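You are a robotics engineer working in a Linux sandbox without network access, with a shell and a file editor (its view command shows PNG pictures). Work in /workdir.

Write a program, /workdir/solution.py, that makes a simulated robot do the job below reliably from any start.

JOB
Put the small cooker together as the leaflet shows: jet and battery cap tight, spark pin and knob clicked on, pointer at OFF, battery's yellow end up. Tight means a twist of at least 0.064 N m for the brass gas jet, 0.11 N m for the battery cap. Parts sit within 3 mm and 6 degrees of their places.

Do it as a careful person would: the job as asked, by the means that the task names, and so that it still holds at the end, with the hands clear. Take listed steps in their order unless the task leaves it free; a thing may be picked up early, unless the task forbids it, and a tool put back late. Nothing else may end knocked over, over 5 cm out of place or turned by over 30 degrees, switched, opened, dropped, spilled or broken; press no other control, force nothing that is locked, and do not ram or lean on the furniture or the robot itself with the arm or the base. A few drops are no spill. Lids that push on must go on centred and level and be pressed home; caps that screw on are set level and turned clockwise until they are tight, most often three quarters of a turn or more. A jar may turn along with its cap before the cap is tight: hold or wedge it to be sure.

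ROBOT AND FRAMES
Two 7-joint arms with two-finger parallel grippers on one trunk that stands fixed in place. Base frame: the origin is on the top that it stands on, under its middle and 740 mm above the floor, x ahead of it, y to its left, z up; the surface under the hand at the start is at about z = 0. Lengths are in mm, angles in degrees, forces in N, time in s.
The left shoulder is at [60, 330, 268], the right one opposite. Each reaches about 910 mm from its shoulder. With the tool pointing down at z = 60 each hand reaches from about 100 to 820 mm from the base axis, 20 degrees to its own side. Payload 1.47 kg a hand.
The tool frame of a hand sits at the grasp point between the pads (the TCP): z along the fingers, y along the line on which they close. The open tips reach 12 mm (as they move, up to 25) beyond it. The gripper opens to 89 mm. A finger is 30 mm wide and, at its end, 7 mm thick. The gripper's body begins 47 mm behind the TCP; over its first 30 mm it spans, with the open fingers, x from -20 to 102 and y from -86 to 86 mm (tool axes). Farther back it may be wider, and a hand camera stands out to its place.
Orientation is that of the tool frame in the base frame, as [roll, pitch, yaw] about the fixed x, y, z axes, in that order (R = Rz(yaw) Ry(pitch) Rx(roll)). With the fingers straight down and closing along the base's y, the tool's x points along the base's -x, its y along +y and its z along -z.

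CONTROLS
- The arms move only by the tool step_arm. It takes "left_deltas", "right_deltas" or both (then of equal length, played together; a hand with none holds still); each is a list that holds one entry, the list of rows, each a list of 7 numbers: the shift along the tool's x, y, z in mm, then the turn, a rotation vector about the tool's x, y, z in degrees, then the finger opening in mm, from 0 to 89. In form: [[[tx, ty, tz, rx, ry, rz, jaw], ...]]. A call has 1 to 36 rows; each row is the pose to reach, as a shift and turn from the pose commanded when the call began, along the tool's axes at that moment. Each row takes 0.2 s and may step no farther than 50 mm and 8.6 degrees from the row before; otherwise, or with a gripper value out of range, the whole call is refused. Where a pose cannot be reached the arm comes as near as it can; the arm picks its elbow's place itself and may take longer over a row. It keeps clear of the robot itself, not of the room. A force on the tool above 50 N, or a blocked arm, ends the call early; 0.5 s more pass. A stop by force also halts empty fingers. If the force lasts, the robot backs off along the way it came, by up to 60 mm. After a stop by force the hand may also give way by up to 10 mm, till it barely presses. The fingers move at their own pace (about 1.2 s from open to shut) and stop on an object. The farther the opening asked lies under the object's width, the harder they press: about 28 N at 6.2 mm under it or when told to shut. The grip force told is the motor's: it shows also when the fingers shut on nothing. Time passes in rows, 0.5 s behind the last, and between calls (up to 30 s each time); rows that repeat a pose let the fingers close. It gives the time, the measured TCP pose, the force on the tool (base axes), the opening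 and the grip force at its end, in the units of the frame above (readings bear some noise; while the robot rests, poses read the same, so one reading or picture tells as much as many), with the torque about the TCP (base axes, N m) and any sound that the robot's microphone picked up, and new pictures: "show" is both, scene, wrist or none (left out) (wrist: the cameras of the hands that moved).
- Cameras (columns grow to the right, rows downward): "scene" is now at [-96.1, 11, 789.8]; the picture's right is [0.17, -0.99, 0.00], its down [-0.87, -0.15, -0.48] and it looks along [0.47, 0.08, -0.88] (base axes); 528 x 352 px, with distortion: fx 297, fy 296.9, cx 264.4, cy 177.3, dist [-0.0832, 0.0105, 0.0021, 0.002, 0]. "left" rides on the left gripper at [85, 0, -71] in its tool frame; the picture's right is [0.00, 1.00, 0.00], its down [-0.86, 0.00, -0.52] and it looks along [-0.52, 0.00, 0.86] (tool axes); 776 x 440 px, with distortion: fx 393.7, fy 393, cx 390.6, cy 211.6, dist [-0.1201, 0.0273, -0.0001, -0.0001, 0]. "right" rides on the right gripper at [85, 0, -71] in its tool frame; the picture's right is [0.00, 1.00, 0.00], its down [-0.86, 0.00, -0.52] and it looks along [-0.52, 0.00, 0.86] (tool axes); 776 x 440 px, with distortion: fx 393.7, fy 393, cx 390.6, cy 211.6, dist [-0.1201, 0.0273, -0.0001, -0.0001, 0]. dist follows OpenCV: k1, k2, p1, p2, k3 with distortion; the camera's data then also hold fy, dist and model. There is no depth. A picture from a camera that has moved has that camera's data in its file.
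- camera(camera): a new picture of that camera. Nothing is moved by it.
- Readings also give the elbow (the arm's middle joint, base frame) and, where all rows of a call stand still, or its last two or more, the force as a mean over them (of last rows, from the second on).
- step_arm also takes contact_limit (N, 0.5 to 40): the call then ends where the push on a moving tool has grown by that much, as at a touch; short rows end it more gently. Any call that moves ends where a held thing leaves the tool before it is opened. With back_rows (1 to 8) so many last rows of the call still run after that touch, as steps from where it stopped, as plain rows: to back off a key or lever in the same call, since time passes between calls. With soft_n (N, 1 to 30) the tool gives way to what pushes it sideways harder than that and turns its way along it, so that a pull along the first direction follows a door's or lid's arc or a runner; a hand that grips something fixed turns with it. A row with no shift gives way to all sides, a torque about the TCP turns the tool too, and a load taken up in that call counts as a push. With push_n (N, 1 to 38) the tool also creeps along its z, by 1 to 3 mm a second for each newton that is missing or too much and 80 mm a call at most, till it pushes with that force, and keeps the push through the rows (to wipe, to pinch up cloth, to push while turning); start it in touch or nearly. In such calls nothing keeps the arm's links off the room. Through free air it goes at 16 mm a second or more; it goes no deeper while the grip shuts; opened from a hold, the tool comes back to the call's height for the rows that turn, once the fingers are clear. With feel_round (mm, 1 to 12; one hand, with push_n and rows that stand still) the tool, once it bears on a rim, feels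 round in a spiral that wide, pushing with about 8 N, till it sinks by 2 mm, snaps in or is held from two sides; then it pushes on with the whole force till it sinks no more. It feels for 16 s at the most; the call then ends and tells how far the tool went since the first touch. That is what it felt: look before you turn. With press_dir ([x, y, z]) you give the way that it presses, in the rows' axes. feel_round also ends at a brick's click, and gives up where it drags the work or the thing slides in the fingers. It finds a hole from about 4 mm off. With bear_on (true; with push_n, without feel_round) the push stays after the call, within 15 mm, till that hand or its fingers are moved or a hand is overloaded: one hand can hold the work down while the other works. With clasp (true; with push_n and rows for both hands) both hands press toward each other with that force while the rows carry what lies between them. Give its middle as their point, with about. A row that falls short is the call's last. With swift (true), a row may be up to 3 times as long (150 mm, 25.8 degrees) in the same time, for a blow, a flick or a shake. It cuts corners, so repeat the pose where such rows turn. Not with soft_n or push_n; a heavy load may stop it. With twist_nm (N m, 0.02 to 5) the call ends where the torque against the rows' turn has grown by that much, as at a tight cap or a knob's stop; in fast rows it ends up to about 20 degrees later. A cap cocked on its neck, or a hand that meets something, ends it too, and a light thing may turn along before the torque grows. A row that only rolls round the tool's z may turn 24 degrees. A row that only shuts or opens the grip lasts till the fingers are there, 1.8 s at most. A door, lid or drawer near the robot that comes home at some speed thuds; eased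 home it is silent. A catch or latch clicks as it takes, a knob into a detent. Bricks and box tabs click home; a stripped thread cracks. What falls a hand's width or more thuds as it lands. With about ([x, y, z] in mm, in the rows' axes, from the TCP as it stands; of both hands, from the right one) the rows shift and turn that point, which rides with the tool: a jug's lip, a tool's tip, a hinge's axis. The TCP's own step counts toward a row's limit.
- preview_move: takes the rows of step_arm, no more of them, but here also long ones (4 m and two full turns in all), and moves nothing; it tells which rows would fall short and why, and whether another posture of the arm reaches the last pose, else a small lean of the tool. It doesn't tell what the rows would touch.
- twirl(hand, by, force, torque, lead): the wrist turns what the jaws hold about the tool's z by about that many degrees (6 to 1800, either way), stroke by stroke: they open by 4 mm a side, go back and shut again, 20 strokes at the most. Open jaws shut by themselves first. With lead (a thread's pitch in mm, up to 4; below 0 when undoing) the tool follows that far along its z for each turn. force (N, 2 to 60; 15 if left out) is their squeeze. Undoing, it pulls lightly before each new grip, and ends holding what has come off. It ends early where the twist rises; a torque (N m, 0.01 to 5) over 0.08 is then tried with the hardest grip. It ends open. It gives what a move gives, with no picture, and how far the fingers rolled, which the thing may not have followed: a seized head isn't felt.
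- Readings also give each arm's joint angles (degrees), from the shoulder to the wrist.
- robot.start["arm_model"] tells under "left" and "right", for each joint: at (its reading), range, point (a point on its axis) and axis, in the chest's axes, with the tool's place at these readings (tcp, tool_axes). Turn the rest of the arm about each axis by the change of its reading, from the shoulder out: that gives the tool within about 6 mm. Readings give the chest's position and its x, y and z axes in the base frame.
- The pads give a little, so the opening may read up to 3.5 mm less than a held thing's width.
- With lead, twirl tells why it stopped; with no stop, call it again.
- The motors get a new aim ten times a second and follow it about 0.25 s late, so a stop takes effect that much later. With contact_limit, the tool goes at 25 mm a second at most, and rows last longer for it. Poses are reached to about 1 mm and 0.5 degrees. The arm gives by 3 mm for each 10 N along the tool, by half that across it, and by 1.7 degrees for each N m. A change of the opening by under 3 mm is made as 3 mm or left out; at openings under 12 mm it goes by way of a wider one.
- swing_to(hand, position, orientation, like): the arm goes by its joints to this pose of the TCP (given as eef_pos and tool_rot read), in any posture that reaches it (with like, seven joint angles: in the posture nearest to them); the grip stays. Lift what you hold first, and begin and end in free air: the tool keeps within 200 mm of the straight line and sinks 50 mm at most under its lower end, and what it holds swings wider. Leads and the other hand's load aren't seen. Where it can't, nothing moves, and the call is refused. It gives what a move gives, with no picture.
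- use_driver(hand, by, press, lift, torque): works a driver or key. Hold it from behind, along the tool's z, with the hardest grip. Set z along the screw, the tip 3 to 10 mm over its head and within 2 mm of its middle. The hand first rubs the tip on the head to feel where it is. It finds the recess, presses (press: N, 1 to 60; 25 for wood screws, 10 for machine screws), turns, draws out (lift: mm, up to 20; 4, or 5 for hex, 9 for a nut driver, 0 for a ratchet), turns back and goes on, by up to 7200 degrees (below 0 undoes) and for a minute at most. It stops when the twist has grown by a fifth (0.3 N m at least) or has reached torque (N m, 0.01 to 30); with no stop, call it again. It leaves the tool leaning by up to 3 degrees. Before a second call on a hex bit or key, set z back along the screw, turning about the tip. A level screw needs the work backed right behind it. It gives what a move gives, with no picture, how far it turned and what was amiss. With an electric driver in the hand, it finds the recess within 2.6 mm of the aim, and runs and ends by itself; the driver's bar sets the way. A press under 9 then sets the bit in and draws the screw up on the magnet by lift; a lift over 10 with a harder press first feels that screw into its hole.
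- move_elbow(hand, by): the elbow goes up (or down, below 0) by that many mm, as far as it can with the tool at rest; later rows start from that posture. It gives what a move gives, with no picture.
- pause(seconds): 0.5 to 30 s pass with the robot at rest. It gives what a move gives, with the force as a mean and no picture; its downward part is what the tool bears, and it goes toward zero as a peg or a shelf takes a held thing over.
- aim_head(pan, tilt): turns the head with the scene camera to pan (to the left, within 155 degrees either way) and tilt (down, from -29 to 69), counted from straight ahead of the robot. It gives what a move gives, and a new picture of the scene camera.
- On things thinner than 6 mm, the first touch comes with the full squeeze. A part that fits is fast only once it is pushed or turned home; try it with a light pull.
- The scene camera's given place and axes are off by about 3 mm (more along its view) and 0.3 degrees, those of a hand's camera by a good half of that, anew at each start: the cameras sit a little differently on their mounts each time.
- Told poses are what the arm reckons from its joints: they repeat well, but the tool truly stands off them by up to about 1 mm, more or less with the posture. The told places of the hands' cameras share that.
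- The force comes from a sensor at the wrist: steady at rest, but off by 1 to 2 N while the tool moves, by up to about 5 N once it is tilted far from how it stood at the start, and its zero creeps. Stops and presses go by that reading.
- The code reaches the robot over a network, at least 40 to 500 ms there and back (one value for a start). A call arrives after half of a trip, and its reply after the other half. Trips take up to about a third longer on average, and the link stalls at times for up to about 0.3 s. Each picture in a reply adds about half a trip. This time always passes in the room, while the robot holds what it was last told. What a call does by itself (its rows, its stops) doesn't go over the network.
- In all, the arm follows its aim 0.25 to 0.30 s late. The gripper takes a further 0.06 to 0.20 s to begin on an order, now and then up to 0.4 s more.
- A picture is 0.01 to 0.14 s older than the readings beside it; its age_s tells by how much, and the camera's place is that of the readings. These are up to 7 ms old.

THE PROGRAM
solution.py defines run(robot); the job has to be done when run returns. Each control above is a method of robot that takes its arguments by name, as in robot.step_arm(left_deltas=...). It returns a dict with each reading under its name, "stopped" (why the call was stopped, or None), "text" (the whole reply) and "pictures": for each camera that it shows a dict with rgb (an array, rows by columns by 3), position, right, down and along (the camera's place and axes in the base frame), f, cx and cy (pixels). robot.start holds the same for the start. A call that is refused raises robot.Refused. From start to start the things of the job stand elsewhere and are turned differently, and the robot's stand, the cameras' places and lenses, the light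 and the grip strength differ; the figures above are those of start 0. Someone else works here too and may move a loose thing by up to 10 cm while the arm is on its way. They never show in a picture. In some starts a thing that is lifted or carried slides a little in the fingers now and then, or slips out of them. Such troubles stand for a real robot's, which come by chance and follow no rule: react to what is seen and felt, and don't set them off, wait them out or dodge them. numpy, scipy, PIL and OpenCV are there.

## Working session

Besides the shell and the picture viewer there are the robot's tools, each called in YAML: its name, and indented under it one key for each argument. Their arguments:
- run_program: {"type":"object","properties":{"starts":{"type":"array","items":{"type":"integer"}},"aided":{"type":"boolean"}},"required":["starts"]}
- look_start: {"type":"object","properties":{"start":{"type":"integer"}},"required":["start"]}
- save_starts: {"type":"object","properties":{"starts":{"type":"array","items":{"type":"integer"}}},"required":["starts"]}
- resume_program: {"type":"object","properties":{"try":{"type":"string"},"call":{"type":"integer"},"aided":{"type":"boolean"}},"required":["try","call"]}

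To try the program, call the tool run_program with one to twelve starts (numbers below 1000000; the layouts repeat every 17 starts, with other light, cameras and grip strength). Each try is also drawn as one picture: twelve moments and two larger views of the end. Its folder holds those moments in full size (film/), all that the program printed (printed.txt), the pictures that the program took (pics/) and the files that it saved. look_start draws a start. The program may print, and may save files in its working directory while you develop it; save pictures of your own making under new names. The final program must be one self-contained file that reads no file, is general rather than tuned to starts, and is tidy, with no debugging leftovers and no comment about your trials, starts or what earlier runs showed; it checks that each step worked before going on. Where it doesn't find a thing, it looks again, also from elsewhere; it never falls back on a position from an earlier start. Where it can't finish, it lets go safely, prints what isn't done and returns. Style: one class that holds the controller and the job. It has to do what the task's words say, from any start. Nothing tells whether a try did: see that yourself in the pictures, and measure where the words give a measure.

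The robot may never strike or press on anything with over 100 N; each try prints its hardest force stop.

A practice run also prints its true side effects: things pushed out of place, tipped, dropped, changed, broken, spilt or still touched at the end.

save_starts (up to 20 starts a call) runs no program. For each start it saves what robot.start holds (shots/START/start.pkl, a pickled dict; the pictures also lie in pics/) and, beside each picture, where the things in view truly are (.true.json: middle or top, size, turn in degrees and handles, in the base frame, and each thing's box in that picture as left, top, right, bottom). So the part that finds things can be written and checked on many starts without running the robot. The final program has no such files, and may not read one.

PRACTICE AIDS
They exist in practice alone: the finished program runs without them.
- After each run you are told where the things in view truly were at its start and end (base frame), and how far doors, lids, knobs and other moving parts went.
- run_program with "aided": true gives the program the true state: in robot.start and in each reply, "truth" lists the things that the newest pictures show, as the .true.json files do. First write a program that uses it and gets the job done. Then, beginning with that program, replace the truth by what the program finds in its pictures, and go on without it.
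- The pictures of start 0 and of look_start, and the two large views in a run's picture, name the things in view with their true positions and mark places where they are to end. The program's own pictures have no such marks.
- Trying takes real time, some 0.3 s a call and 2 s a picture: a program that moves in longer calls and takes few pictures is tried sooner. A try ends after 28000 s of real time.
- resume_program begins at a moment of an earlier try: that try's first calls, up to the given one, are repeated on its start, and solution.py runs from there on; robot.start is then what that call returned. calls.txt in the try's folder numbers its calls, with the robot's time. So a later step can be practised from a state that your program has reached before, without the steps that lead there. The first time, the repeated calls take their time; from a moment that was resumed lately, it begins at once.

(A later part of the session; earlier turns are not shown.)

```bash
cd /workdir/dev; cat p_motion.py; cat p_head.py
```

```text
class Cooker:
    """The controller of both arms, and the job."""

    def __init__(self, robot):
        self.robot, self.state = robot, robot.start
        self.arms = {hand: arm_model(robot.start, hand) for hand in HANDS}
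        self.aim = {hand: self.pose(hand) for hand in HANDS}
        self.jaw = dict.fromkeys(HANDS, OPEN)
        self.mounts = {hand: inv(self.pose(hand)) @ told_camera(robot.start['pictures'][hand]) for hand in HANDS}
        # Until the table has been seen, a wall is taken to stand close on the right and the leaflet close ahead.
        self.wall, self.left_end, self.front = min(-480, self.pose('right')[1, 3] - 90), 800, 480
        # The parts that are in count to the body's shape; done holds their poses in its frame.
        self.shapes, self.places, self.done, self.hints = dict(SHAPES), {}, {}, {name: [] for name in SHAPES}
        self.fixtures, self.barred, self.handled, self.held_width = [], [], set(), OPEN

    # ------------------------------------------------------------ readings and plain moves

    def call(self, control, **arguments):
        """Runs a control and keeps its readings; tells whether it ran to its end."""
        self.state = getattr(self.robot, control)(**arguments)
        return not self.state['stopped']

    def pose(self, hand):
        axes = Rotation.from_euler('xyz', self.state[hand + '_tool_rot'], degrees=True)
        return pose_of(self.state[hand + '_eef_pos'], axes.as_matrix())

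    def joints(self, hand):
        return np.array(self.state[hand + '_joint angles'], float)

    def support(self, hand):
        """The upward force on a tool."""
        return (self.state.get(hand + '_mean force') or self.state[hand + '_force'])[2]

    def twist(self, hand):
        """The torque on a tool against a clockwise turn."""
        return self.state[hand + '_ft_torque'][2]

    def move(self, hand, goal=None, jaw=None, step=30.0, spin=8.0, rest=0, **options):
        """A straight move of the tool; tells whether it ran to its end."""
        goal = self.aim[hand] if goal is None else goal
        if jaw is not None:
            self.jaw[hand] = float(np.clip(jaw, 0, OPEN))
        way = inv(self.aim[hand]) @ goal
        way = np.r_[way[:3, 3], Rotation.from_matrix(way[:3, :3]).as_rotvec(degrees=True)]
        count = int(np.clip(np.ceil(max(norm(way[:3]) / step, norm(way[3:]) / spin)), 1, 36 - rest))
        rows = [[*map(float, way * min(k / count, 1)), self.jaw[hand]] for k in range(1, count + rest + 1)]
        whole = self.call('step_arm', **{hand + '_deltas': [rows]}, **options)
        whole = whole and 'push_n' not in options
        if whole and norm((self.pose(hand) - goal)[:3, 3]) > 12:
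            self.barred.append((hand, goal, flip_of(self.joints(hand))))
            whole = False
        self.aim[hand] = goal if whole else self.pose(hand)
        return whole

    def lift(self, hand, by, **options):
        return self.move(hand, raised(self.aim[hand], by), **options)

    def settle(self, hand, goal, **options):
        """Moves to a pose and takes out what the arm misses it by, if that is more than its joints stick."""
        whole = self.move(hand, goal, rest=1, **options)
        miss = (goal - self.pose(hand))[:3, 3]
        if whole and (norm(miss[:2]) > 0.9 or abs(miss[2]) > 1.2):
            self.aim[hand] = pose_of(-0.8 * miss) @ goal
            whole = self.move(hand, goal, rest=1)
        return whole

    def ease(self, hand, zero):
        """Rises until the tool barely presses; zero is its force in free air."""
        for _ in range(5):
            if self.support(hand) < zero + 1.5:
                break
            self.lift(hand, min(6, (self.support(hand) - zero) / 2.8), step=3, rest=2)
        self.aim[hand] = self.pose(hand)

    def push(self, hand, force, zero, rows=5):
        """Presses along the tool, then eases off."""
        self.move(hand, rest=rows, push_n=force)
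        self.ease(hand, zero)

    # ------------------------------------------------------------ postures and travel

    def clearance(self, hand, q):
        """How far postures keep from the table, the side wall, the leaflet, and the arms' columns and shoulders."""
        arm = self.arms[hand]
        p, R, elbow, wrist = forward(arm, q)
        hull, size = p[..., None, :] + np.einsum('...ij,kj->...ki', R, HAND_HULL[:, :3]), HAND_HULL[:, 3]

        def room(points):
            x, y, z = np.moveaxis(points, -1, 0)
            return np.min([z, y - self.wall, np.maximum(self.front + 0.3 * z - x, z - 290)], axis=0)

        gaps = [room(hull), norm(hull - arm.shoulder) - SHOULDER_RADIUS]
        gaps += [norm((hull - each.shoulder)[..., :2]) - COLUMN_RADIUS for each in self.arms.values()]
        for owner, each in self.arms.items():
            swing = (q if owner == hand else self.joints(owner))[..., 0] * each.sign[0]
            gaps += [norm(hull - (each.shoulder + 50 * heading(swing + side))[..., None, :]) - 68 for side in (90, -90)]
        beside = elbow[..., 1] - ELBOW_RADIUS - self.wall
        return np.min([(np.min(gaps, axis=0) - size).min(-1), room(wrist - [0, 0, 40]) - 70, 1.6 * beside, 15 * beside,
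                       norm((p - arm.shoulder * [1, -1, 1])[..., :2]) - OTHER_ARM_RADIUS], axis=0)

    def strain(self, hand, q):
        """Cost of postures: an upright elbow, an unflipped wrist, its own side and room at the joints are best."""
        arm = self.arms[hand]
        p, R, elbow, _ = forward(arm, q)
        out, lean = unit((p - arm.shoulder)[..., :2]), elbow - arm.shoulder
        sideways = np.abs(lean[..., 0] * out[..., 1] - lean[..., 1] * out[..., 0])
        room = np.minimum(q - arm.limits[:, 0], arm.limits[:, 1] - q)
        across = -p[..., 1] * np.sign(arm.shoulder[1])
        gap = self.clearance(hand, q)
        unfit = gap < 0
        for _, tool, flip in (bar for bar in self.barred if bar[0] == hand):
            alike = (np.sum(R * tool[:3, :3], axis=(-2, -1)) > 2.97) & (flip_of(q) == flip)
            unfit |= alike & (norm((p - tool[:3, 3])[..., :2]) < 25)
        return (sideways + 90 * np.abs(flip_of(q)) + 5 * np.maximum(0, 450 - elbow[..., 2])
                + 2 * np.maximum(0, np.abs(q[..., 2]) - 80) + np.maximum(0, JOINT_ROOM - room) @ JOINT_WEIGHT
                + np.maximum(0, across - 50) + 3 * np.maximum(0, across - 220)
                + 0.7 * np.maximum(0, 32 - gap) ** 2 + UNFIT * unfit)

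    def bar(self, hand, q):
        """Keeps an arm from trying again for a posture that it could not get to."""
        self.barred.append((hand, pose_of(*forward(self.arms[hand], q)[:2]), flip_of(q)))

    def stance(self, hand, poses, coming=None):
        """Cost and first posture of the best way through poses that lie close together."""
        total, first = 0, None
        for tool in reversed(poses):
            q = postures(self.arms[hand], tool)
            if not len(q):
                return np.inf, None
            cost = self.strain(hand, q)
            cost = np.where(cost < UNFIT, cost / len(poses), cost)
            q, cost = q[np.argsort(cost)[:70]], np.sort(cost)[:70]
            if first is not None:
                jump = np.maximum(0, np.abs(q[:, None] - first[None]) - [45, 45, 45, 45, 15, 45, 12])
                cost = cost + np.min(total + 5 * jump.sum(-1), axis=1)
            total, first = cost, q
        if coming is not None:
            total = total + change(coming, first)
        return total.min(), first[total.argmin()]

    def stations(self, hand, rolls):
        """Clear postures ahead of an arm, through which it keeps off the wall or flips its wrist."""
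        arm, found = self.arms[hand], []
        for radius, inward, height, flip in STATIONS:
            q = postures(arm, pose_of(at_height(arm.shoulder + radius * heading(inward * arm.sign[0]), height),
                                      upright(90)))
            q = q[flip_of(q) == flip]
            found += [np.r_[q[self.strain(hand, q).argmin(), :6], roll] for roll in rolls]
        return [q for q in found if self.clearance(hand, q) > 0]

    def leg_cost(self, hand, a, b):
        """Cost of a straight way in joint space; infinite where it is far from clear."""
        q = np.linspace(a, b, 15)
        p, R, _, _ = forward(self.arms[hand], q)
        low = (p[:, None] + np.einsum('nij,kj->nki', R, HAND_HULL[:, :3]))[..., 2] - HAND_HULL[:, 3]
        low = np.minimum(low.min(axis=1), p[:, 2] - 25)
        gap = self.clearance(hand, q)
        tight, sag = min(gap[0], gap[-1], 10) - gap.min(), min(low[0], low[-1], 170) - low.min()
        if tight > 25 or flip_of(a) != flip_of(b) and (sag > 12 or p[:, 0].max() > 560 or np.ptp(p[:, 1]) > 220):
            return np.inf
        return np.abs(b - a).max() + 40 + 25 * max(0, tight) + 2 * max(0, sag)

    def hop(self, hand, a, b, depth=0):
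        """Swings along a straight way in joint space, in pieces that keep close to their chords and do not sag."""
        arm, q = self.arms[hand], np.linspace(a, b, 21)
        p, R, _, _ = forward(arm, q)
        tilt, middle = np.degrees(np.arccos(np.clip(-R[:, 2, 2], -1, 1))), q[10]
        sag = min(p[0, 2], p[-1, 2], 220) - p[:, 2]
        if depth > 4:
            return False
        if tilt.max() > max(tilt[0], tilt[-1]) + 15:
            middle = q[tilt.argmax()]
        elif sag.max() > 10:
            k = sag.argmax()
            higher = np.vstack([postures(arm, pose_of(p[k] + [0, 0, sag[k] + 10], R[k])), q[k] + 1000])
            middle = higher[np.abs(higher - q[k]).max(1).argmin()]
            if np.abs(middle - q[k]).max() > 40:
                return False
        elif norm(p - np.linspace(p[0], p[-1], 21)).max() < 150:
            try:
                angles = Rotation.from_matrix(R[-1]).as_euler('xyz', degrees=True)
                whole = self.call('swing_to', hand=hand, position=p[-1].tolist(),
                                  orientation=angles.tolist(), like=b.tolist())
                self.aim[hand] = pose_of(p[-1], R[-1]) if whole else self.pose(hand)
                return whole
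            except self.robot.Refused:
                if np.abs(b - a).max() < 20:
                    return False
        return self.hop(hand, a, middle, depth + 1) and self.hop(hand, middle, b, depth + 1)

    def travel(self, hand, goal):
        """Takes an arm to a posture, directly or by way of its stations, unless it would find no way back."""
        if all(self.leg_cost(hand, goal, q) > 600 for q in self.stations(hand, goal[6:])):
            return False
        for directly in (True, False):
            here = self.joints(hand)
            if np.abs(goal - here).max() < 1:
                return True
            stops = [here, goal] + self.stations(hand, np.linspace(here[6], goal[6], 3))
            costs = np.full((len(stops), len(stops)), np.inf)
            for i, j in list(combinations(range(len(stops)), 2))[not directly:]:
                costs[i, j] = self.leg_cost(hand, stops[i], stops[j])
            at, onward = 0, dijkstra(costs, directed=False, indices=1, return_predecessors=True)[1]
            while onward[at] >= 0 and self.hop(hand, stops[at], stops[onward[at]]):
                at = onward[at]
            if onward[at] < 0 or self.state['stopped']:
                return at == 1
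        return False

    def go(self, hand, ways):
        """Takes an arm to the cheapest that it can of some (cost, posture) pairs."""
        tried = len(self.barred)
        for cost, q in sorted(ways, key=lambda way: way[0]):
            if cost < UNFIT and self.strain(hand, q) < UNFIT and len(self.barred) < tried + 4:
                if self.travel(hand, q):
                    return True
                if self.state['stopped']:
                    break
                self.bar(hand, q)
        return False

    def visit(self, hand, poses):
        """Takes a hand to the handiest of some poses in free air."""
        return self.go(hand, [self.stance(hand, [tool], self.joints(hand)) for tool in poses])

    def park(self, hand, clear_of=0):
        """Raises a hand on its own side, away from the y at which the other one works."""
        side = np.sign(self.arms[hand].shoulder[1])
        y = max(self.wall + 105, side * max(380, np.max(side * np.array(clear_of)) + 300))
        here = self.pose(hand)[:3, 3]
        if here[2] < 250 or side * (y - here[1]) > 30:
            self.visit(hand, [pose_of([x, y, 300], upright(yaw)) for x in (300, 360) for yaw in range(0, 360, 45)])

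    def make_room(self, hand, ys):
        self.park(other_hand(hand), ys)

"""Puts the small cooker together in the order of its leaflet.

The hand cameras find each thing by fitting its shape to their pictures. Each part is gripped, lined up over its seat
by sight and lowered by feel, then clicked on or screwed tight if it needs that, and looked at before the next step.
Lengths are in mm, angles in degrees, forces in N and torques in N m.
"""
from itertools import combinations
from types import SimpleNamespace

import cv2
import numpy as np
from numpy.linalg import inv
from scipy.sparse.csgraph import dijkstra
from scipy.spatial.transform import Rotation

HANDS = ('left', 'right')
OPEN = 89.0
UNFIT = 5000
# Seconds after which no new try at a step is begun.
STEP_TIME = 700
COLUMN_RADIUS, SHOULDER_RADIUS, ELBOW_RADIUS, OTHER_ARM_RADIUS = 62, 80, 117, 178
# Balls (x, y, z, radius) in the tool frame that hold the gripper and its camera.
HAND_HULL = np.array([[0, 0, -70, 54], [0, 50, -60, 40], [0, -50, -60, 40], [85, 0, -71, 24]], float)
# Way stations of an arm: distance and inward bearing from its shoulder, height, and the flip of its wrist.
STATIONS = ((300, 5, 240, 0), (430, 20, 240, 0), (210, 5, 210, 1), (210, 5, 210, -1))
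JOINT_ROOM = np.array([45, 20, 30, 12, 12, 15, 20])
JOINT_WEIGHT = np.array([4, 4, 4, 15, 6, 6, 4])

GREY, BRASS, RED, BLACK, BLUE, MIRROR = range(6)
CANVAS = (900, 510)

# Heights of a tray's floor, of the cooker's deck, and of a part's foot while it is carried.
TRAY_FLOOR, DECK, CARRY = 4, 70, 140
# Where a camera looks straight down from: first all over the table, then closer for what is still missing.
SURVEY = [(x, y, 420) for y, row in ((480, (220, 400)), (190, (400, 230)), (-380, (230, 400)), (-90, (400, 230)))
          for x in row]
CLOSE_LOOKS = [(x, y, 290) for y in range(-560, 700, 190) for x in (250, 420)]
DOWNWARD = np.array([[0, 1, 0], [1, 0, 0], [0, 0, -1]], float)
```

```bash
cd /workdir/dev; cat p_parts.py
```

```text
def jaws(width):
    """Both fingers and their links at an opening, in the tool frame."""
    tip = tip_reach(width)
    cuts = ((0, 0, 0), (0, 15, 7.5), (17, 15, 8.5), (17.5, 15, 13),
            (38, 15, 17), (50, 17, 27), (66, 17, 42), (66, 0, 0))
    return shape(*(loft([[(x, side * (width / 2 + y), tip - back) for x, y in ((-a, 0), (a, 0), (a, b), (-a, b))]
                         for back, a, b in cuts], BLACK, 50) for side in (1, -1)))


def hand_gap(tool, shut, opened, points):
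    """How far the hand stays from points while it comes down to a pose and works between two openings."""
    x, y, z = carry(inv(tool), points).T
    tip, half = tip_reach(shut), opened / 2
    boxes = ((-15, 15, shut / 2, half + 8, tip), (-15, 15, shut / 2, half + 17, tip - 17),
             (-15, 15, shut / 2, half + 27, tip - 38), (-17, 17, shut / 2, half + 42, tip - 46),
             (-45, 105, -86, 86, -47))
    return min(np.max([back - x, x - front, inner - np.abs(y), np.abs(y) - outer, z - end], axis=0).min()
               for back, front, inner, outer, end in boxes)


# ---------------------------------------------------------------- the cooker

# The body's frame has its origin under the middle of the well; OFF lies towards its y from the valve.
POST, VALVE, NECK = (0, 37.2), (140, -52), (140, 55)
CASE = rings([(9, 10), (9, 64.5), (6.6, DECK)], at=(45, 0), spread=(135.6, 95.6))
WELL_PIECES = (
    lathe([(47.8, 45), (47.8, 70), (46.4, 76), (44.8, 76), (44.8, 49.9), (10.1, 49.9), (9, 56.2), (0, 56.2), (0, 45)]),
    lathe([(0, 56.2), (3, 56.2), (3, 63.5), (2, 64.5), (0, 64.5)], BRASS, corners=16),
    lathe([(0, 50), (1.8, 50), (1.8, 61), (0, 61)], at=POST, corners=16))
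VALVE_PIECES = (
    lathe([(0, 70), (8, 70), (8, 76.5), (6.4, 78), (0, 78)], at=VALVE, corners=24),
    lathe([(0, 78), (2.8, 78), (2.8, 89.2), (2, 90), (0, 90)], BRASS, at=VALVE, corners=16))
NECK_PIECE = lathe([(7.6, 70), (11.1, 70), (11.1, 76), (7.6, 76)], BLACK, at=NECK, corners=32)
CASE_PIECE = loft(np.concatenate([CASE, rings([(47.8, DECK), (47.8, 10)])]), GREY, 6, 0.03)
TRAY = shape(loft(rings([(15, 0), (15, 13.7), (14, 13.7), (14, TRAY_FLOOR)], corners=16, spread=(109.7, 134.7)),
                  MIRROR, 4), period=180)
PRONG = [(72.3, 10), (82.5, 10), (82.5, 49.8), (34.3, 49.8), (34.3, 41.9), (72.3, 33.7)]
SOCKETS = {'well': shape(*WELL_PIECES), 'valve': shape(*VALVE_PIECES), 'neck': shape(NECK_PIECE)}

# All things, standing on their feet, in the order in which they are looked for.
SHAPES = {
    'body': shape(*WELL_PIECES, *VALVE_PIECES, NECK_PIECE, CASE_PIECE, period=360),
    'tray': TRAY,
    'other tray': TRAY,
    'pot stand': shape(
        lathe([(71.9, 0), (79.7, 0), (79.7, 10), (71.9, 10)], BLACK, corners=72),
        *(plate(PRONG, 4.5, BLACK, yaw, (76, 45)) for yaw in (45, 135, 225, 315)), period=90),
    'drip ring': shape(
        lathe([(48.9, 0), (70.2, 0), (70.2, 11.5), (68.7, 11.5), (68.7, 1), (50.7, 1), (50.7, 11.5), (48.9, 11.5)],
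              corners=72)),
    'collar': shape(lathe([(8.6, 0), (26, 0), (26, 8), (8.6, 8.3)], RED)),
    'flame ring': shape(
        lathe([(10.8, 0), (23, 0), (23, 7), (29, 7), (29, 14.9), (25.6, 17.9), (21, 19), (10.8, 19.1)], BRASS)),
    'burner cup': shape(
        lathe([(10.8, 0), (17, 0), (17, 29), (29.1, 29), (29.1, 41), (24.2, 41), (24.2, 34), (10.8, 34)])),
    'knob': shape(
        lathe([(0, 0), (18.9, 0), (18.8, 12), (0, 12)], BLACK),
        plate([(-18.5, 12), (18.5, 12), (18.3, 25), (17.4, 26.5), (-17.4, 26.5), (-18.3, 25)], 11.4, BLACK),
        plate([(2.2, 26.5), (16.6, 26.5), (16.6, 27), (2.2, 27)], 3.1, GREY), period=360),
    'battery cap': shape(
        lathe([(0, 21), (12, 21), (12, 0), (16.8, 0), (16.8, 18.6), (16, 23.4), (13, 24.6), (0, 25)], BLACK)),
    'crown': shape(
        lathe([(0, 0), (10, 0), (10, 7), (18.8, 7), (19.25, 13.8), (18.8, 15.1), (17.5, 16), (15, 16.5), (0, 17.5)],
              BLACK)),
    'battery': shape(
        lathe([(0, 0), (6.9, 0), (6.9, 33.6), (0, 33.6)], BLUE, corners=24),
        lathe([(0, 33.6), (6.9, 33.6), (6.9, 48.4), (0, 48.4)], BRASS, corners=24),
        lathe([(0, 48.4), (2.65, 48.4), (2.65, 50), (0, 50)], corners=16)),
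    'jet': shape(
        lathe([(0, 0), (7.35, 0), (7.35, 12), (0, 12)], BRASS, corners=6),
        lathe([(0, 12), (6.75, 12), (6.75, 15), (3, 19), (0, 19)], BRASS, corners=24), period=60),
    'spark pin': shape(
        lathe([(0, 0), (5.8, 0), (5.8, 31), (5.3, 32.6), (3, 36), (0, 36)], corners=24),
        lathe([(0, 36), (0.9, 36), (0.9, 43), (0, 43)], corners=16)),
}
DECK_SHAPE = shape(CASE_PIECE)
# What keeps two of the parts upright on their tray.
HOLDERS = {'battery': shape(lathe([(7.3, 0), (11.3, 0), (11.3, 14), (7.3, 14)], BLACK, corners=32)),
           'spark pin': shape(lathe([(0, 0), (1.8, 0), (1.8, 10), (0, 10)], corners=16))}
TRAYS = ('tray', 'other tray')
# What parts may stand on: its name, its middle and half sizes, and its height.
FLOORS = [(tray, (0, 0), (124, 149), TRAY_FLOOR) for tray in TRAYS]
FLOORS += [('body', (45, 0), (144, 104), DECK), ('body', (0, 0), (40, 40), 50)]
LEAST_RATING = dict.fromkeys(SHAPES, 0.42) | {
    'body': 0.3, 'spark pin': 0.38, 'battery': 0.35, 'tray': 0.55, 'other tray': 0.55, 'crown': 0.54,
    'battery cap': 0.51}
SURE_RATING = 0.6
LOOKALIKES = (('knob', 'battery cap', 'crown'), ('battery', 'jet'))


def step(base, at, seated, entered, rim, width, tips, rolls=(0,), offsets=((0, 0), (7, 0), (-7, 0)), leans=(12, 22),
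         play=9, yaw=0, period=0, click=0, lead=0, twist=0):
    """One step of the leaflet.

    The part goes onto base, at a point of the body, turned by yaw and any number of periods. Its foot is at the height
    seated when it is home, under entered once it has found its way, and at rim at most when it has missed. The fingers
    take it where it is width wide, with their tips that far above its foot, and stand open by play around it; the hand
    has one of the rolls against it, and one of the offsets or leans. It may need a force to click on, or have a thread,
    and rests a little higher until it is fast. Its holds are its poses in the tool frame, each with a cost."""
    reach = tip_reach(width)
    tools = [(8 * abs(x), pose_of([x, y, tips + reach], upright(0))) for x, y in offsets]
    tools += [(20 * lean, pose_of([-7, 0, tips - 1], upright(0) @ turn(1, -lean)) @ pose_of([-14, 0, -reach]))
              for lean in leans]
    holds = [(cost, inv(spun(way) @ tool)) for cost, tool in tools for way in rolls]
    return SimpleNamespace(
        base=base, seat=pose_of([*at, seated], turn(2, yaw)), seated=seated, entered=entered, rim=rim,
        resting=seated + (1.5 if click else 2.5 * lead), width=width, tips=tips, play=play, holds=holds,
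        period=period, click=click, lead=lead, twist=twist)


STEPS = {
    'jet': step('well', (0, 0), 57, 62.5, 65, 14.7, 3, [30], [(x, 0) for x in (0, 5, -5, 10, -10)], lead=1, twist=0.1),
    'spark pin': step('well', POST, 50, 56, 62, 11.9, 11, [0], [(-11.5, 0)], (),
                      play=5.5, yaw=90, period=360, click=20),
    'burner cup': step('well', (0, 0), 50, 53, 77, 58, 29),
    'drip ring': step('well', (0, 0), 70, 73, 77, 4.5, 5, [0], [(0, 67.5), (0, -67.5)], ()),
    'flame ring': step('burner cup', (0, 0), 84, 86.4, 92, 57.5, 10),
    'crown': step('flame ring', (0, 0), 96, 99, 104, 37.6, 9),
    'collar': step('valve', VALVE, 70, 73.5, 91, 52, 2, play=8),
    'knob': step('valve', VALVE, 79.7, 85, 91, 12.1, 14.5, [0, 180], leans=(), yaw=90, period=360, click=22),
    'battery': step('neck', NECK, 40, 50, 77, 13.9, 38),
    'battery cap': step('neck', NECK, 70, 77.5, 91, 32.5, 12, lead=2, twist=0.17),
    'pot stand': step('drip ring', (0, 0), 70, 75, 83, 4.6, 40, [45], [(45, 0), (-45, 0)], (), play=12, period=90),
}
# Seen at a slant over a socket, a held part seems a little farther from the camera than it is.
SLANT_ERROR = pose_of([0.55, 0, 0])
FEEL_PATTERN = [np.zeros(3), *(1.1 * heading(np.arange(0, 360, 60))), *(2.3 * heading(np.arange(30, 390, 40)))]


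def fallen(name, tilt):
    """A part that has fallen over by tilt, as a shape of its own with the part's pose in it."""
    s, T = SHAPES[name], pose_of([0, 0, 0], turn(1, tilt))
    T[:3, 3] = -at_height(carry(T, s.middle), carry(T, s.points)[:, 2].min())
    form = shape(placed_piece(s, T), period=360 * (tilt < 180))
    form.part, form.holds = T, []
    return form


def lying(name, tilt, high, low):
    """A part that lies on its side, with its holds.

    The fingers take it at some heights along its axis: the high ones let it be stood up, the low ones only moved,
    as does a hold by its ends."""
    form, length = fallen(name, tilt), SHAPES[name].height

    def holds(along, width, yaw, aside=0):
        x, _, z = carry(form.part, np.array([0, 0, along]))
        return [inv(pose_of([x, aside, max(2, z - 8) + tip_reach(width)], upright(way))) for way in (yaw, yaw + 180)]

    form.holds, form.other_holds = ([(8 * abs(along - high[0]), hold) for along in heights
                                     for hold in holds(along, STEPS[name].width, 0)] for heights in (high, low))
    if tilt == 90:
        form.other_holds += [(300 + 8 * abs(y), hold) for y in (0, 11, -11)
                             for hold in holds(length / 2, length, 90, y)]
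    return form


def upturned(name, tips):
    """A part that stands on its head. It is held as usual, but with the finger tips at that height."""
    form = fallen(name, 180)
    form.other_holds = [(cost, hold @ pose_of([0, 0, STEPS[name].tips - tips])) for cost, hold in STEPS[name].holds]
    return form


UPTURNED = {name: upturned(name, tips)
            for name, tips in (('burner cup', 3), ('flame ring', 4), ('crown', 2.5), ('battery cap', 14))}
FALLEN = {
    'jet': [lying('jet', 90, [17.5], [6, -5])],
    'spark pin': [lying('spark pin', 90, [20, 28, 36], [12, 4, -5])],
    'burner cup': [UPTURNED['burner cup']] + [lying('burner cup', tilt, [35, 43, 27], []) for tilt in (67.5, 84)],
    'battery': [lying('battery', 90, [28, 19, 38, 48], [10, 0])],
    'battery cap': [lying('battery cap', 90, [18, 25], [10, 0])],
}
# Where one hand passes an upturned part to the other.
MEETING = (360, 0, 260)
# Where in the body's frame a lying part is stood up again, with the hand level beside the deck.
DECK_EDGE = [pose_of([x, y, DECK], turn(2, yaw) @ turn(1, 5)) for x, y, yaws in (
    (-78, 83, (0, -45, -90)), (-78, -83, (0, 45, 90)), (85, 83, (-60, -90, -120)), (85, -83, (60, 90, 120)),
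    (168, 0, (150, 180, 210))) for yaw in yaws]


def turns(place, period):
    """A place turned by each period, or by small steps for a round thing."""
    return [place @ spun(yaw) for yaw in np.arange(0, 360, period or 15)]


def drawn_back(tool, by):
    """A tool's pose so much higher: back along its fingers, or straight up if they point sideways."""
    return tool @ pose_of([0, 0, by / tool[2, 2]]) if tool[2, 2] < -0.8 else raised(tool, by)


def above(tool, hold):
    """A tool's pose drawn back so far that the part that it holds so can be carried."""
    return drawn_back(tool, max(70, CARRY - (tool @ hold)[2, 3]) + 60 * (1 + tool[2, 2]))
```

```bash
cd /workdir/dev; ./lg 060 327 "drip ring" 60 all | cut -c1-260; cat t57.py | head -40
```

```text
STEP drip ring call 171 real 563
 plan drip ring m 0.8 to [321.9 123.1 70. ] right [-0. 67.5 29.6] lean 0 cost 33 1.0s
 #172 t393 l swing [299.9 423.3 299.9] yaw-135 F [0.5 -0.4 0.2] Tz0.00 w88.8 [-21 -45 0 142 0 82 24] 
 #173 t395 r swing [370.6 -266.6 169.5] yaw-33 F [0.2 -0.3 -0.1] Tz0.00 w88.8 [14 -26 -2 152 -2 54 -134] 
 #174 t396 r [370.4 -266.7 169.5] yaw-33 F [0.3 -0.7 -0.3] Tz0.00 w49.7 
 #175 look
 see drip ring 0.81 True [408.6 -209.2 3.9] yaw-92.9 err [0.6 0.8 -0.1] tt 0 [175]
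 #176 t398 r [372.2 -266.1 86.6] yaw-33 F [-0.1 -0.3 -0.1] Tz-0.01 w13.6 
 #177 look
 see drip ring 0.79 True [408.6 -209.4 3.9] yaw-92.9 err [0.6 0.6 -0.1] tt 0 [175, 177]
 #178 t402 r [371.4 -266.5 33.9] yaw-33 F [0.2 0. 0.4] Tz-0.01 w13.6 {cl6} STOP 
 grip drip ring False
 #179 t403 r [371.4 -266.5 33.9] yaw-33 F [0.3 0. 0.1] Tz0.00 w13.6 
 #180 t404 r [371.3 -266.3 54. ] yaw-33 F [0.3 -0.2 -0.3] Tz-0.02 w13.6 
 #181 t406 r [371. -266.8 190.2] yaw-33 F [0.2 -0.5 -0.1] Tz-0.01 w13.6 
 plan drip ring m 2.3 to [321.9 123.1 70. ] right [-0. 67.5 29.6] lean 0 cost 29 2.0s
 #182 t408 r swing [372.5 -266.4 170. ] yaw-33 F [0. -0.4 0. ] Tz-0.01 w13.6 [15 -26 -3 152 -2 54 -134] 
 #183 t410 r [372.4 -266.4 169.9] yaw-33 F [-0.3 -0.4 -0.2] Tz-0.01 w49.7 
 #184 look
 see drip ring 0.81 True [408.6 -209.5 3.9] yaw-92.9 err [0.6 0.5 -0.1] tt 0 [184]
 #185 t412 r [372.2 -266. 86.6] yaw-33 F [0. -0.3 -0.3] Tz-0.01 w13.6 
 #186 look
 see drip ring 0.78 True [408.7 -209.5 3.8] yaw-92.9 err [0.7 0.5 -0.2] tt 0 [184, 186]
 #187 t416 r [372. -266.2 33.9] yaw-33 F [0.5 0. 0.7] Tz-0.01 w14.0 {cl6} STOP 
 grip drip ring False
 #188 t417 r [371.7 -266.2 33.9] yaw-33 F [-0.1 -0.2 0. ] Tz0.00 w13.6 
 #189 t418 r [371.7 -266.6 54.3] yaw-33 F [0.4 -0.3 -0.4] Tz-0.01 w13.6 
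 #190 t420 r [371.9 -266.4 190.3] yaw-33 F [0.2 -0.4 -0.4] Tz-0.01 w13.6 
 plan drip ring m 3.8 to [321.9 123.1 70. ] right [-0. 67.5 29.6] lean 0 cost 29 0.8s
 #191 t421 r swing [371.8 -266.6 169.7] yaw-33 F [0.1 -0.2 -0.2] Tz0.00 w13.6 [14 -26 -2 152 -1 54 -135] 
 #192 t423 r [371.7 -266.6 169.8] yaw-33 F [0.3 -0.3 0. ] Tz0.00 w49.7 
 #193 look
 see drip ring 0.81 True [408.1 -209.8 3.9] yaw-92.9 err [0.1 0.2 -0.1] tt 0 [193]
 #194 t425 r [371.5 -266.9 86.8] yaw-33 F [0. -0.4 -0.3] Tz-0.01 w13.6 
 #195 look
 see drip ring 0.78 True [408.3 -209.8 3.9] yaw-92.9 err [0.3 0.2 -0.1] tt 0 [193, 195]
 #196 t429 r [371.7 -266.7 33.9] yaw-33 F [0.4 0.2 0.9] Tz-0.01 w14.0 {cl6} STOP 
 grip drip ring False
 #197 t430 r [371.6 -266.8 33.9] yaw-33 F [0.6 0.1 1.1] Tz-0.01 w14.0 
 #198 t431 r [371. -266.7 54. ] yaw-33 F [0.3 -0.4 -0.4] Tz-0.01 w13.6 
 #199 t433 r [371.2 -266.6 190.1] yaw-33 F [0. -0.1 -0.4] Tz-0.01 w13.6 
 plan drip ring m 5.3 to [321.9 123.1 70. ] right [-0. 67.5 29.6] lean 0 cost 29 1.2s
 #200 t435 r swing [371.8 -266.7 169.7] yaw-33 F [0. -0.3 -0.2] Tz0.00 w13.6 [15 -26 -3 152 -2 54 -134] 
 #201 t437 r [371.7 -266.7 169.8] yaw-33 F [0.1 -0.3 -0.2] Tz-0.01 w49.7 
 #202 look
 see drip ring 0.82 True [408. -209.9 3.8] yaw-92.9 err [0. 0.1 -0.2] tt 0 [202]
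 #203 t439 r [371.2 -266.2 86.2] yaw-33 F [0.2 -0.1 -0.2] Tz-0.01 w13.6 
 #204 look
 see drip ring 0.78 True [408.2 -209.9 3.8] yaw-92.9 err [0.2 0.1 -0.2] tt 0 [202, 204]
 #205 t442 r [371.4 -266.8 33.8] yaw-33 F [0.2 -0.4 0. ] Tz-0.01 w13.6 {cl6} 
 #206 look
 see drip ring 0.76 True [408.2 -209.9 3.9] yaw-92.9 err [0.2 0.1 -0.1] tt 0 [202, 204, 206]
 #207 t445 r [371.3 -266.9 33.8] yaw-33 F [0.3 -0.1 -0.5] Tz0.01 w4.4 
 grip drip ring True
 #208 t446 r [371.8 -266.7 49.2] yaw-33 F [0.2 -0.1 -1.2] Tz-0.01 w4.4 {cl10} 
 #209 t448 r [371.7 -266.5 170.3] yaw-33 F [0.2 -0.3 -1.3] Tz-0.01 w4.4 
 #210 t451 r swing [319.6 54.5 169.8] yaw-3 F [0. -0.3 -1.2] Tz0.00 w4.4 [36 3 20 124 -1 54 -120] 
 #211 t452 r [318.8 55.6 169.8] yaw-3 F [0. -0.3 -1.1] Tz-0.01 w4.4 
 #212 look
 held drip ring [-0. 67.3 31.4] was [0. 67.5 30. ] lean [1.1 -0.1 -0.1] err [0.6 0.8 2.1] tt 1
from lab import *
import re
from multiprocessing import Pool
def cases():
    for f in sorted(glob.glob(R0+'0[345]*/log.txt')):
        run=f.split('/')[-2]
        if int(run[:3])<33 or not os.path.exists(R0+run+'/meta.pkl'): continue
        last=[]
        for l in open(f):
            m=re.match(r'   #(\d+) look',l)
            if m: last.append(int(m.group(1)))
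            m=re.match(r'  home (.*?) (True|False) (\S+).*truetilt (\d+)',l)
            if m: yield run,last[-1],m.group(1),m.group(2),float(m.group(3)),int(m.group(4))
def one(c):
    run,n,name,ok,r,tt=c
    try: v=got(run,n)
    except Exception as e: return None
    m=v.m; body=m['places']['body']; s=SHAPES[name]; seat=body@STEPS[name].seat
    others=[(SHAPES['body'],body)]+[(SHAPES[k],body@T) for k,T in m['done'].items()]
    fits=[refine(s,seat@spun(y),[v],others,2,0.7) for y in (s.yaws if name=='jet' else [0])]
    rate,T=max(((rating(s,T,[v],others),T) for T in fits),key=lambda f:f[0])
    L=refine(s,T,[v],others,3,rise=3,tilt=6); out=[(rating(s,L,[v],others),L)]
    lean=min(6,np.degrees(3/s.radius))
    for yaw in range(0,360,60):
        P=raised(T,np.radians(lean)*s.radius*.8); P=pose_of(P[:3,3],turn(2,yaw)@turn(0,lean)@turn(2,-yaw)@P[:3,:3])
        L=refine(s,P,[v],others,1.5,rise=1.5,tilt=lean/1.5); out.append((rating(s,L,[v],others),L))
    b=max(out,key=lambda f:f[0]); t=m['truth'][NAMES.get(name,name)]
    return (run,n,name,tt,t['centre'][2],rate,T[2,3]-seat[2,3],out[0][0],tilt_of(out[0][1]),out[0][1][2,3]-seat[2,3],b[0],tilt_of(b[1]),b[1][2,3]-seat[2,3])
if __name__=='__main__':
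    cs=list(cases()); print(len(cs))
    with Pool(8) as p: res=[r for r in p.map(one,cs) if r]
    pickle.dump(res,open('/tmp/t57.pkl','wb'))
```

```bash
cd /workdir/dev; cat t62.py; cat t63.py; cat lab.py; nproc
```

```text
from lab import *
exec(open(D+'p_motion.py').read()+open(D+'p_job.py').read())
import re
from multiprocessing import Pool
def cases(names):
    for f in sorted(glob.glob(R0+'0[345]*/log.txt')):
        run=f.split('/')[-2]
        if int(run[:3])<33 or not os.path.exists(R0+run+'/meta.pkl'): continue
        last=[]; two=False
        for l in open(f):
            m=re.match(r'   #(\d+) look',l)
            if m: last.append(int(m.group(1)))
            if l.startswith('  look_at'): two=len(last)
            m=re.match(r'  home (.*?) (True|False) (\S+).*truetilt (\d+)',l)
            if m and m.group(1) in names: yield run,last[-2:] if two==len(last)-2 else last[-1:],m.group(1),m.group(2),int(m.group(4))
def cooker(m):
    c=Cooker.__new__(Cooker); c.places=dict(m['places']); c.done={}; c.shapes=dict(SHAPES); c.fixtures=[]
    for k,T in m['done'].items(): c.places[k]=None; c.count_in(k,T)
    return c
def one(c):
    run,ns,name,ok,tt=c
    views=[got(run,n) for n in ns]; v=views[-1]
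    k=cooker(v.m); s=SHAPES[name]; others=k.around(name); seat=k.seat(name); step=STEPS[name]
    lv=[refine(s,seat,views,others,o,r) for o,r in ((2,.7),(3,.7),(2,.2),(3,.2))]
    lv=np.array([[rating(s,T,views,others),*(inv(seat)@T)[:3,3]] for T in lv])
    lean=min(7,np.degrees((step.rim-step.seated)/s.radius/2)); out=[]
    for shift in (0,-2.5):
        tipped=pose_of([0,shift,0.9*s.radius*np.radians(lean)],turn(0,lean))
        fits=[refine(s,seat@spun(yaw)@tipped@spun(-yaw),views,others,2,tilt=lean/3) for yaw in range(0,360,45)]
        out.append([[rating(s,T,views,others),tilt_of(T),*(inv(seat)@T)[:3,3]] for T in fits])
    t=v.m['truth'][NAMES.get(name,name)]
    return run,ns,name,ok,tt,t['centre'][2],lv,np.array(out)
if __name__=='__main__':
    with Pool(2) as p: res=p.map(one,list(cases(('drip ring',))))
    pickle.dump(res,open('/tmp/t62.pkl','wb'))
import pickle, numpy as np
np.set_printoptions(precision=2, suppress=True, linewidth=170)
res=pickle.load(open('/tmp/t62.pkl','rb'))
def f(r):
    lv,out=r[6:]; p=[(o[:,0]*(o[:,4]>1.5)).max() for o in out]; a=lv[:2,0].max(); b=lv[2:,0].max()
    return np.array([a,b,lv[lv[:2,0].argmax(),3],p[0]-a,p[1]-a,p[0]-b,p[1]-b])
g=np.array([f(r) for r in res if r[4]==0]); print(len(g)); print(g.min(0)); print(np.sort(g,0)[-3:])
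for r in res:
    if r[4]: print(r[:6],f(r))
import pickle, glob, sys, os, time
D='/workdir/dev/'
for f in ('p_head.py','p_kin.py','p_shape.py','p_parts.py','p_see.py'): exec(open(D+f).read())
np.set_printoptions(precision=2, suppress=True, linewidth=170)
R0='/workdir/runs/'
NOM=pose_of([85,0,-71],np.array([[0,1,0],[-0.856,0,-0.517],[-0.517,0,0.856]]).T); NOM[:3,:3]=Rotation.from_matrix(NOM[:3,:3]).as_matrix()
MOUNTS=pickle.load(open(D+'mounts.pkl','rb')) if os.path.exists(D+'mounts.pkl') else {}
NAMES={'body':'small cooker body','jet':'brass gas jet','flame ring':'brass flame ring','crown':'burner crown','collar':'knob collar','knob':'flame knob','battery':'ignition battery','pot stand':'round pot stand'}
def load(n, hand=None, cal=True):
    n=n if n.startswith('/') else R0+n
    d=pickle.load(open(n+'.pkl','rb')); p,R=d['pose']; start=int(n.split('_start')[1].split('/')[0])
    if hand is None:
        b=os.path.basename(n)
        if start==0: hand='right' if (np.array(d['pic']['position'])-p-R@[85,0,-71])[2]<0 else 'left'
        else: hand='left' if any(k in b for k in ('left','sv_0','sv_3','burner','flamering','stand')) else 'right'
    v=make_view(d['pic'],hand,pose_of(p,R),MOUNTS.get((start,hand),NOM) if cal else NOM,d.get('width') or 89)
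    v.name=os.path.basename(n); v.truth={t['name']:t for t in d.get('truth') or []}; v.pic=d['pic']; v.rgb=(v.tone/16)**2-25
    return v
def truth(views,name):
    for v in views[::-1]:
        t=v.truth.get(NAMES.get(name,name))
        if t:
            R=turn(2,t['yaw']+90*(name=='knob')); p=at_height(t['centre'],t['foot_top_z'][0])
            return pose_of(p+(R@[-57.5,0,0] if name=='body' else 0),R)
def crop(v, things, size=420, pad=12, draw=True, others=None, whole=False):
    s,T=things[0]; px=project(v,carry(T,s.points))[0]; px=np.clip(px,0,CANVAS)
    c=(px.min(0)+px.max(0))/2; half=(px.max(0)-px.min(0)).max()/2+pad; k=size/(2*half)
    M=np.array([[k,0,size/2-k*c[0]],[0,k,size/2-k*c[1]]]); sz=(size,size)
    if whole: M=np.eye(3)[:2]*size/900; sz=(size,size*510//900)
    im=cv2.warpAffine(v.rgb[:,:,::-1],M,sz,flags=cv2.INTER_CUBIC); im=(np.clip(im/255,0,1)**0.75*255).astype(np.uint8).copy()
    if draw:
        for s,T in things:
            px=project(v,outline(v,s,T,[t for t in things if t[0] is not s]+(v.covers if others is None else others),2000)[0])[0]
            for q in px@M[:,:2].T+M[:,2]:
                if np.abs(q).max()<5000: cv2.circle(im,tuple(int(x) for x in np.round(q*8)),7,(255,0,255),-1,cv2.LINE_AA,3)
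    cv2.putText(im,v.name,(4,14),0,0.5,(0,0,255),1)
    return im
def sheet(ims,cols,out='/tmp/a.png'):
    ims=list(ims)
    while len(ims)%cols: ims.append(ims[0]*0)
    cv2.imwrite(out,np.vstack([np.hstack(ims[i:i+cols]) for i in range(0,len(ims),cols)]))
def six(T): return np.r_[T[:3,3],Rotation.from_matrix(T[:3,:3]).as_rotvec(degrees=True)]
inv=np.linalg.inv
from scipy.spatial import cKDTree
def dimfit(build,P,groups,loose,mount=(1e-3,1e-3),reaches=(3,2,1.5,1.5,1.5),sd=2,others=lambda g:(),hold=0):
    """groups: list of dict(views,T)"""
    P=dict(P); P0=dict(P); keys=list(P); nk=len(keys); NS=lambda P:build(SimpleNamespace(**P))
    for g in groups: g.setdefault('T0',g['T']); g.setdefault('cams',[v.camera.copy() for v in g['views']]); g['x']=np.zeros(12+3*len(g['views']))
    sd0=sd
    for it,reach in enumerate(reaches):
        sd=1e-4 if it<hold else sd0
        s=NS(P); ds=[]
        for k in keys:
            s2=NS({**P,k:P[k]+1e-3})
            if len(s2.points)!=len(s.points): s2=NS({**P,k:P[k]-1e-3}); sg=-1
            else: sg=1
            ds.append(sg*(s2.points-s.points)*1e3 if len(s2.points)==len(s.points) else np.clip(sg*(s2.points[cKDTree(s2.points).query(s.points)[1]]-s.points)*1e3,-1,1))
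        ds=np.array(ds); tree=cKDTree(s.points); blocks=[]
        for g in groups:
            x=g['x']; T=g['T']=pose_of(g['T0'][:3,3])@nudge(x[:6])@pose_of(np.zeros(3),g['T0'][:3,:3]); R=[];O=[];W=[]
            for k,view in enumerate(g['views']):
                view.camera=pose_of(-x[12+3*k:15+3*k])@g['cams'][k]@nudge(x[6:12])
                pts,ac,ln,off,sure=matches(view,s,T,others(g),reach); c=project(view,pts)[1]
                near=np.c_[ac,-np.sum(ac*c[:,:2],1)/c[:,2]]*view.focal/c[:,2:]; far=near@view.camera[:3,:3].T
                row=np.zeros((len(c),nk+len(x))); i=tree.query(carry(inv(T),pts))[1]
                row[:,:nk]=np.einsum('knj,nj->nk',ds[:,i],far@T[:3,:3]); row[:,nk:nk+12]=np.c_[far,np.cross(pts-T[:3,3],far),-near,np.cross(near,c)]; row[:,nk+12+3*k:nk+15+3*k]=far
                R.append(row);O.append(off);W.append(sure**2*np.minimum(ln,8)/12)
            lo=g.get('loose',loose); sp=np.r_[lo[:3],np.radians(lo[3:]),[mount[0]]*3,[np.radians(mount[1])]*3,[0.25]*3*len(g['views'])]
            blocks.append([np.vstack(R),np.concatenate(O),np.concatenate(W),sp,x,np.zeros(nk+len(x))])
        for scale in np.array([1,.6,.4,.3,.3])*reach:
            H=np.eye(nk)/sd**2; b=-np.array([P[k]-P0[k] for k in keys])/sd**2; keep=[]
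            for R,O,W,sp,x,step in blocks:
                w=W/(scale**2+(O-R@step)**2); A=R.T*w@R; c=R.T@(w*O); D=np.linalg.inv(A[nk:,nk:]+np.diag(sp**-2)); e=c[nk:]-x/sp**2
                H+=A[:nk,:nk]-A[:nk,nk:]@D@A[nk:,:nk]; b+=c[:nk]-A[:nk,nk:]@D@e; keep.append((D,e,A[nk:,:nk]))
            dp=np.linalg.solve(H,b)
            for B,(D,e,A) in zip(blocks,keep): B[5]=np.r_[dp,D@(e-A@dp)]
        for k,d in zip(keys,dp): P[k]+=d
        for B in blocks: B[4]+=B[5][nk:]
    print(' '.join('%s=%.2f(%.2f)'%(k,P[k],e) for k,e in zip(keys,np.sqrt(np.diag(inv(H))))))
    return P,NS(P)
def blank(c,r,z0,z1):
    s=shape(lathe([(0,z0),(r,z0),(r,z1),(0,z1)],at=c)); s.crease[:]=False; s.sides[:]=0; s.quads=s.quads[:1]*0; s.normals=s.normals[:1]; return s
FULL={'jet':'brassgasjet','spark pin':'sparkpin','drip ring':'dripring','collar':'knobcollar','knob':'flameknob','battery':'ignitionbattery','battery cap':'batterycap','burner cup':'burnercup','flame ring':'brassflamering','crown':'burnercrown','pot stand':'roundpotstand'}
import json
def metas(run):
    return {m['n']:m for m in pickle.load(open(R0+run+'/meta.pkl','rb'))}
def got(run,n,mount=None):
    m=metas(run)[n]; ns=sorted(metas(run)); fs=sorted((f[:-4] for f in glob.glob(R0+run+'/pics/*.png') if 'scene' not in f),key=lambda f:int(os.path.basename(f).split('_')[0])); base=fs[len(fs)-len(ns)+ns.index(n)]
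    pic=json.load(open(base+'.json')); pic['rgb']=cv2.imread(base+'.png')[:,:,::-1]
    v=make_view(pic,m['hand'],m['tool'],m['mount'] if mount is None else mount,m['width']); v.name='%s#%d'%(run[:3],n); v.truth=m['truth']; v.rgb=(v.tone/16)**2-25; v.m=m; v.raw=pic['rgb']
    return v
2
```

```bash
cd /workdir; grep -h "^  home" runs/0[456]*/log.txt | awk '{ $1=""; print }' | python3 -c "
import sys,re,collections
D=collections.defaultdict(list)
for l in sys.stdin:
    m=re.match(r' (.*?) (True|False) (\S+).*truetilt (\d+)',l)
    if m: D[m.group(1)].append((float(m.group(3)),m.group(2),int(m.group(4))))
for k,v in D.items():
    ok=sorted(r for r,o,t in v if t<=2)
    print(k,len(ok),ok[:8],'median',ok[len(ok)//2],'| tilted',sorted((r,o,t) for r,o,t in v if t>2))
"
```

```text
jet 66 [0.57, 0.59, 0.6, 0.61, 0.61, 0.61, 0.62, 0.62] median 0.66 | tilted []
spark pin 55 [0.48, 0.51, 0.54, 0.54, 0.54, 0.54, 0.54, 0.55] median 0.62 | tilted []
burner cup 83 [0.62, 0.7, 0.7, 0.71, 0.72, 0.73, 0.73, 0.73] median 0.81 | tilted [(0.24, 'True', 14)]
drip ring 87 [0.38, 0.38, 0.4, 0.43, 0.45, 0.46, 0.48, 0.49] median 0.7 | tilted [(0.35, 'False', 3), (0.36, 'False', 3), (0.37, 'False', 3), (0.39, 'False', 3), (0.41, 'False', 3), (0.42, 'False', 3), (0.43, 'False', 3), (0.43, 'False', 3), (0.43, 'True', 3), (0.46, 'True', 3)]
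flame ring 71 [0.13, 0.13, 0.14, 0.16, 0.18, 0.67, 0.7, 0.72] median 0.78 | tilted [(0.22, 'False', 8), (0.26, 'False', 8), (0.26, 'False', 9), (0.32, 'False', 6), (0.32, 'False', 9), (0.36, 'False', 8), (0.39, 'False', 8), (0.4, 'False', 8), (0.41, 'False', 6), (0.41, 'False', 8)]
crown 68 [0.15, 0.17, 0.21, 0.44, 0.51, 0.58, 0.59, 0.6] median 0.78 | tilted [(0.06, 'False', 27)]
collar 58 [0.82, 0.84, 0.84, 0.85, 0.86, 0.86, 0.86, 0.87] median 0.89 | tilted [(0.22, 'False', 13), (0.25, 'False', 13)]
knob 54 [0.44, 0.51, 0.51, 0.54, 0.54, 0.55, 0.56, 0.56] median 0.66 | tilted []
battery 59 [0.63, 0.66, 0.7, 0.71, 0.72, 0.73, 0.73, 0.74] median 0.77 | tilted []
battery cap 65 [0.43, 0.49, 0.52, 0.52, 0.53, 0.54, 0.55, 0.55] median 0.68 | tilted []
pot stand 77 [0.25, 0.25, 0.39, 0.47, 0.5, 0.51, 0.52, 0.52] median 0.7 | tilted [(0.13, 'False', 5), (0.16, 'False', 5), (0.16, 'False', 5), (0.18, 'False', 6), (0.19, 'False', 6), (0.2, 'False', 5), (0.2, 'False', 5), (0.2, 'False', 5), (0.22, 'False', 5), (0.22, 'False', 5), (0.3, 'True', 5)]
```

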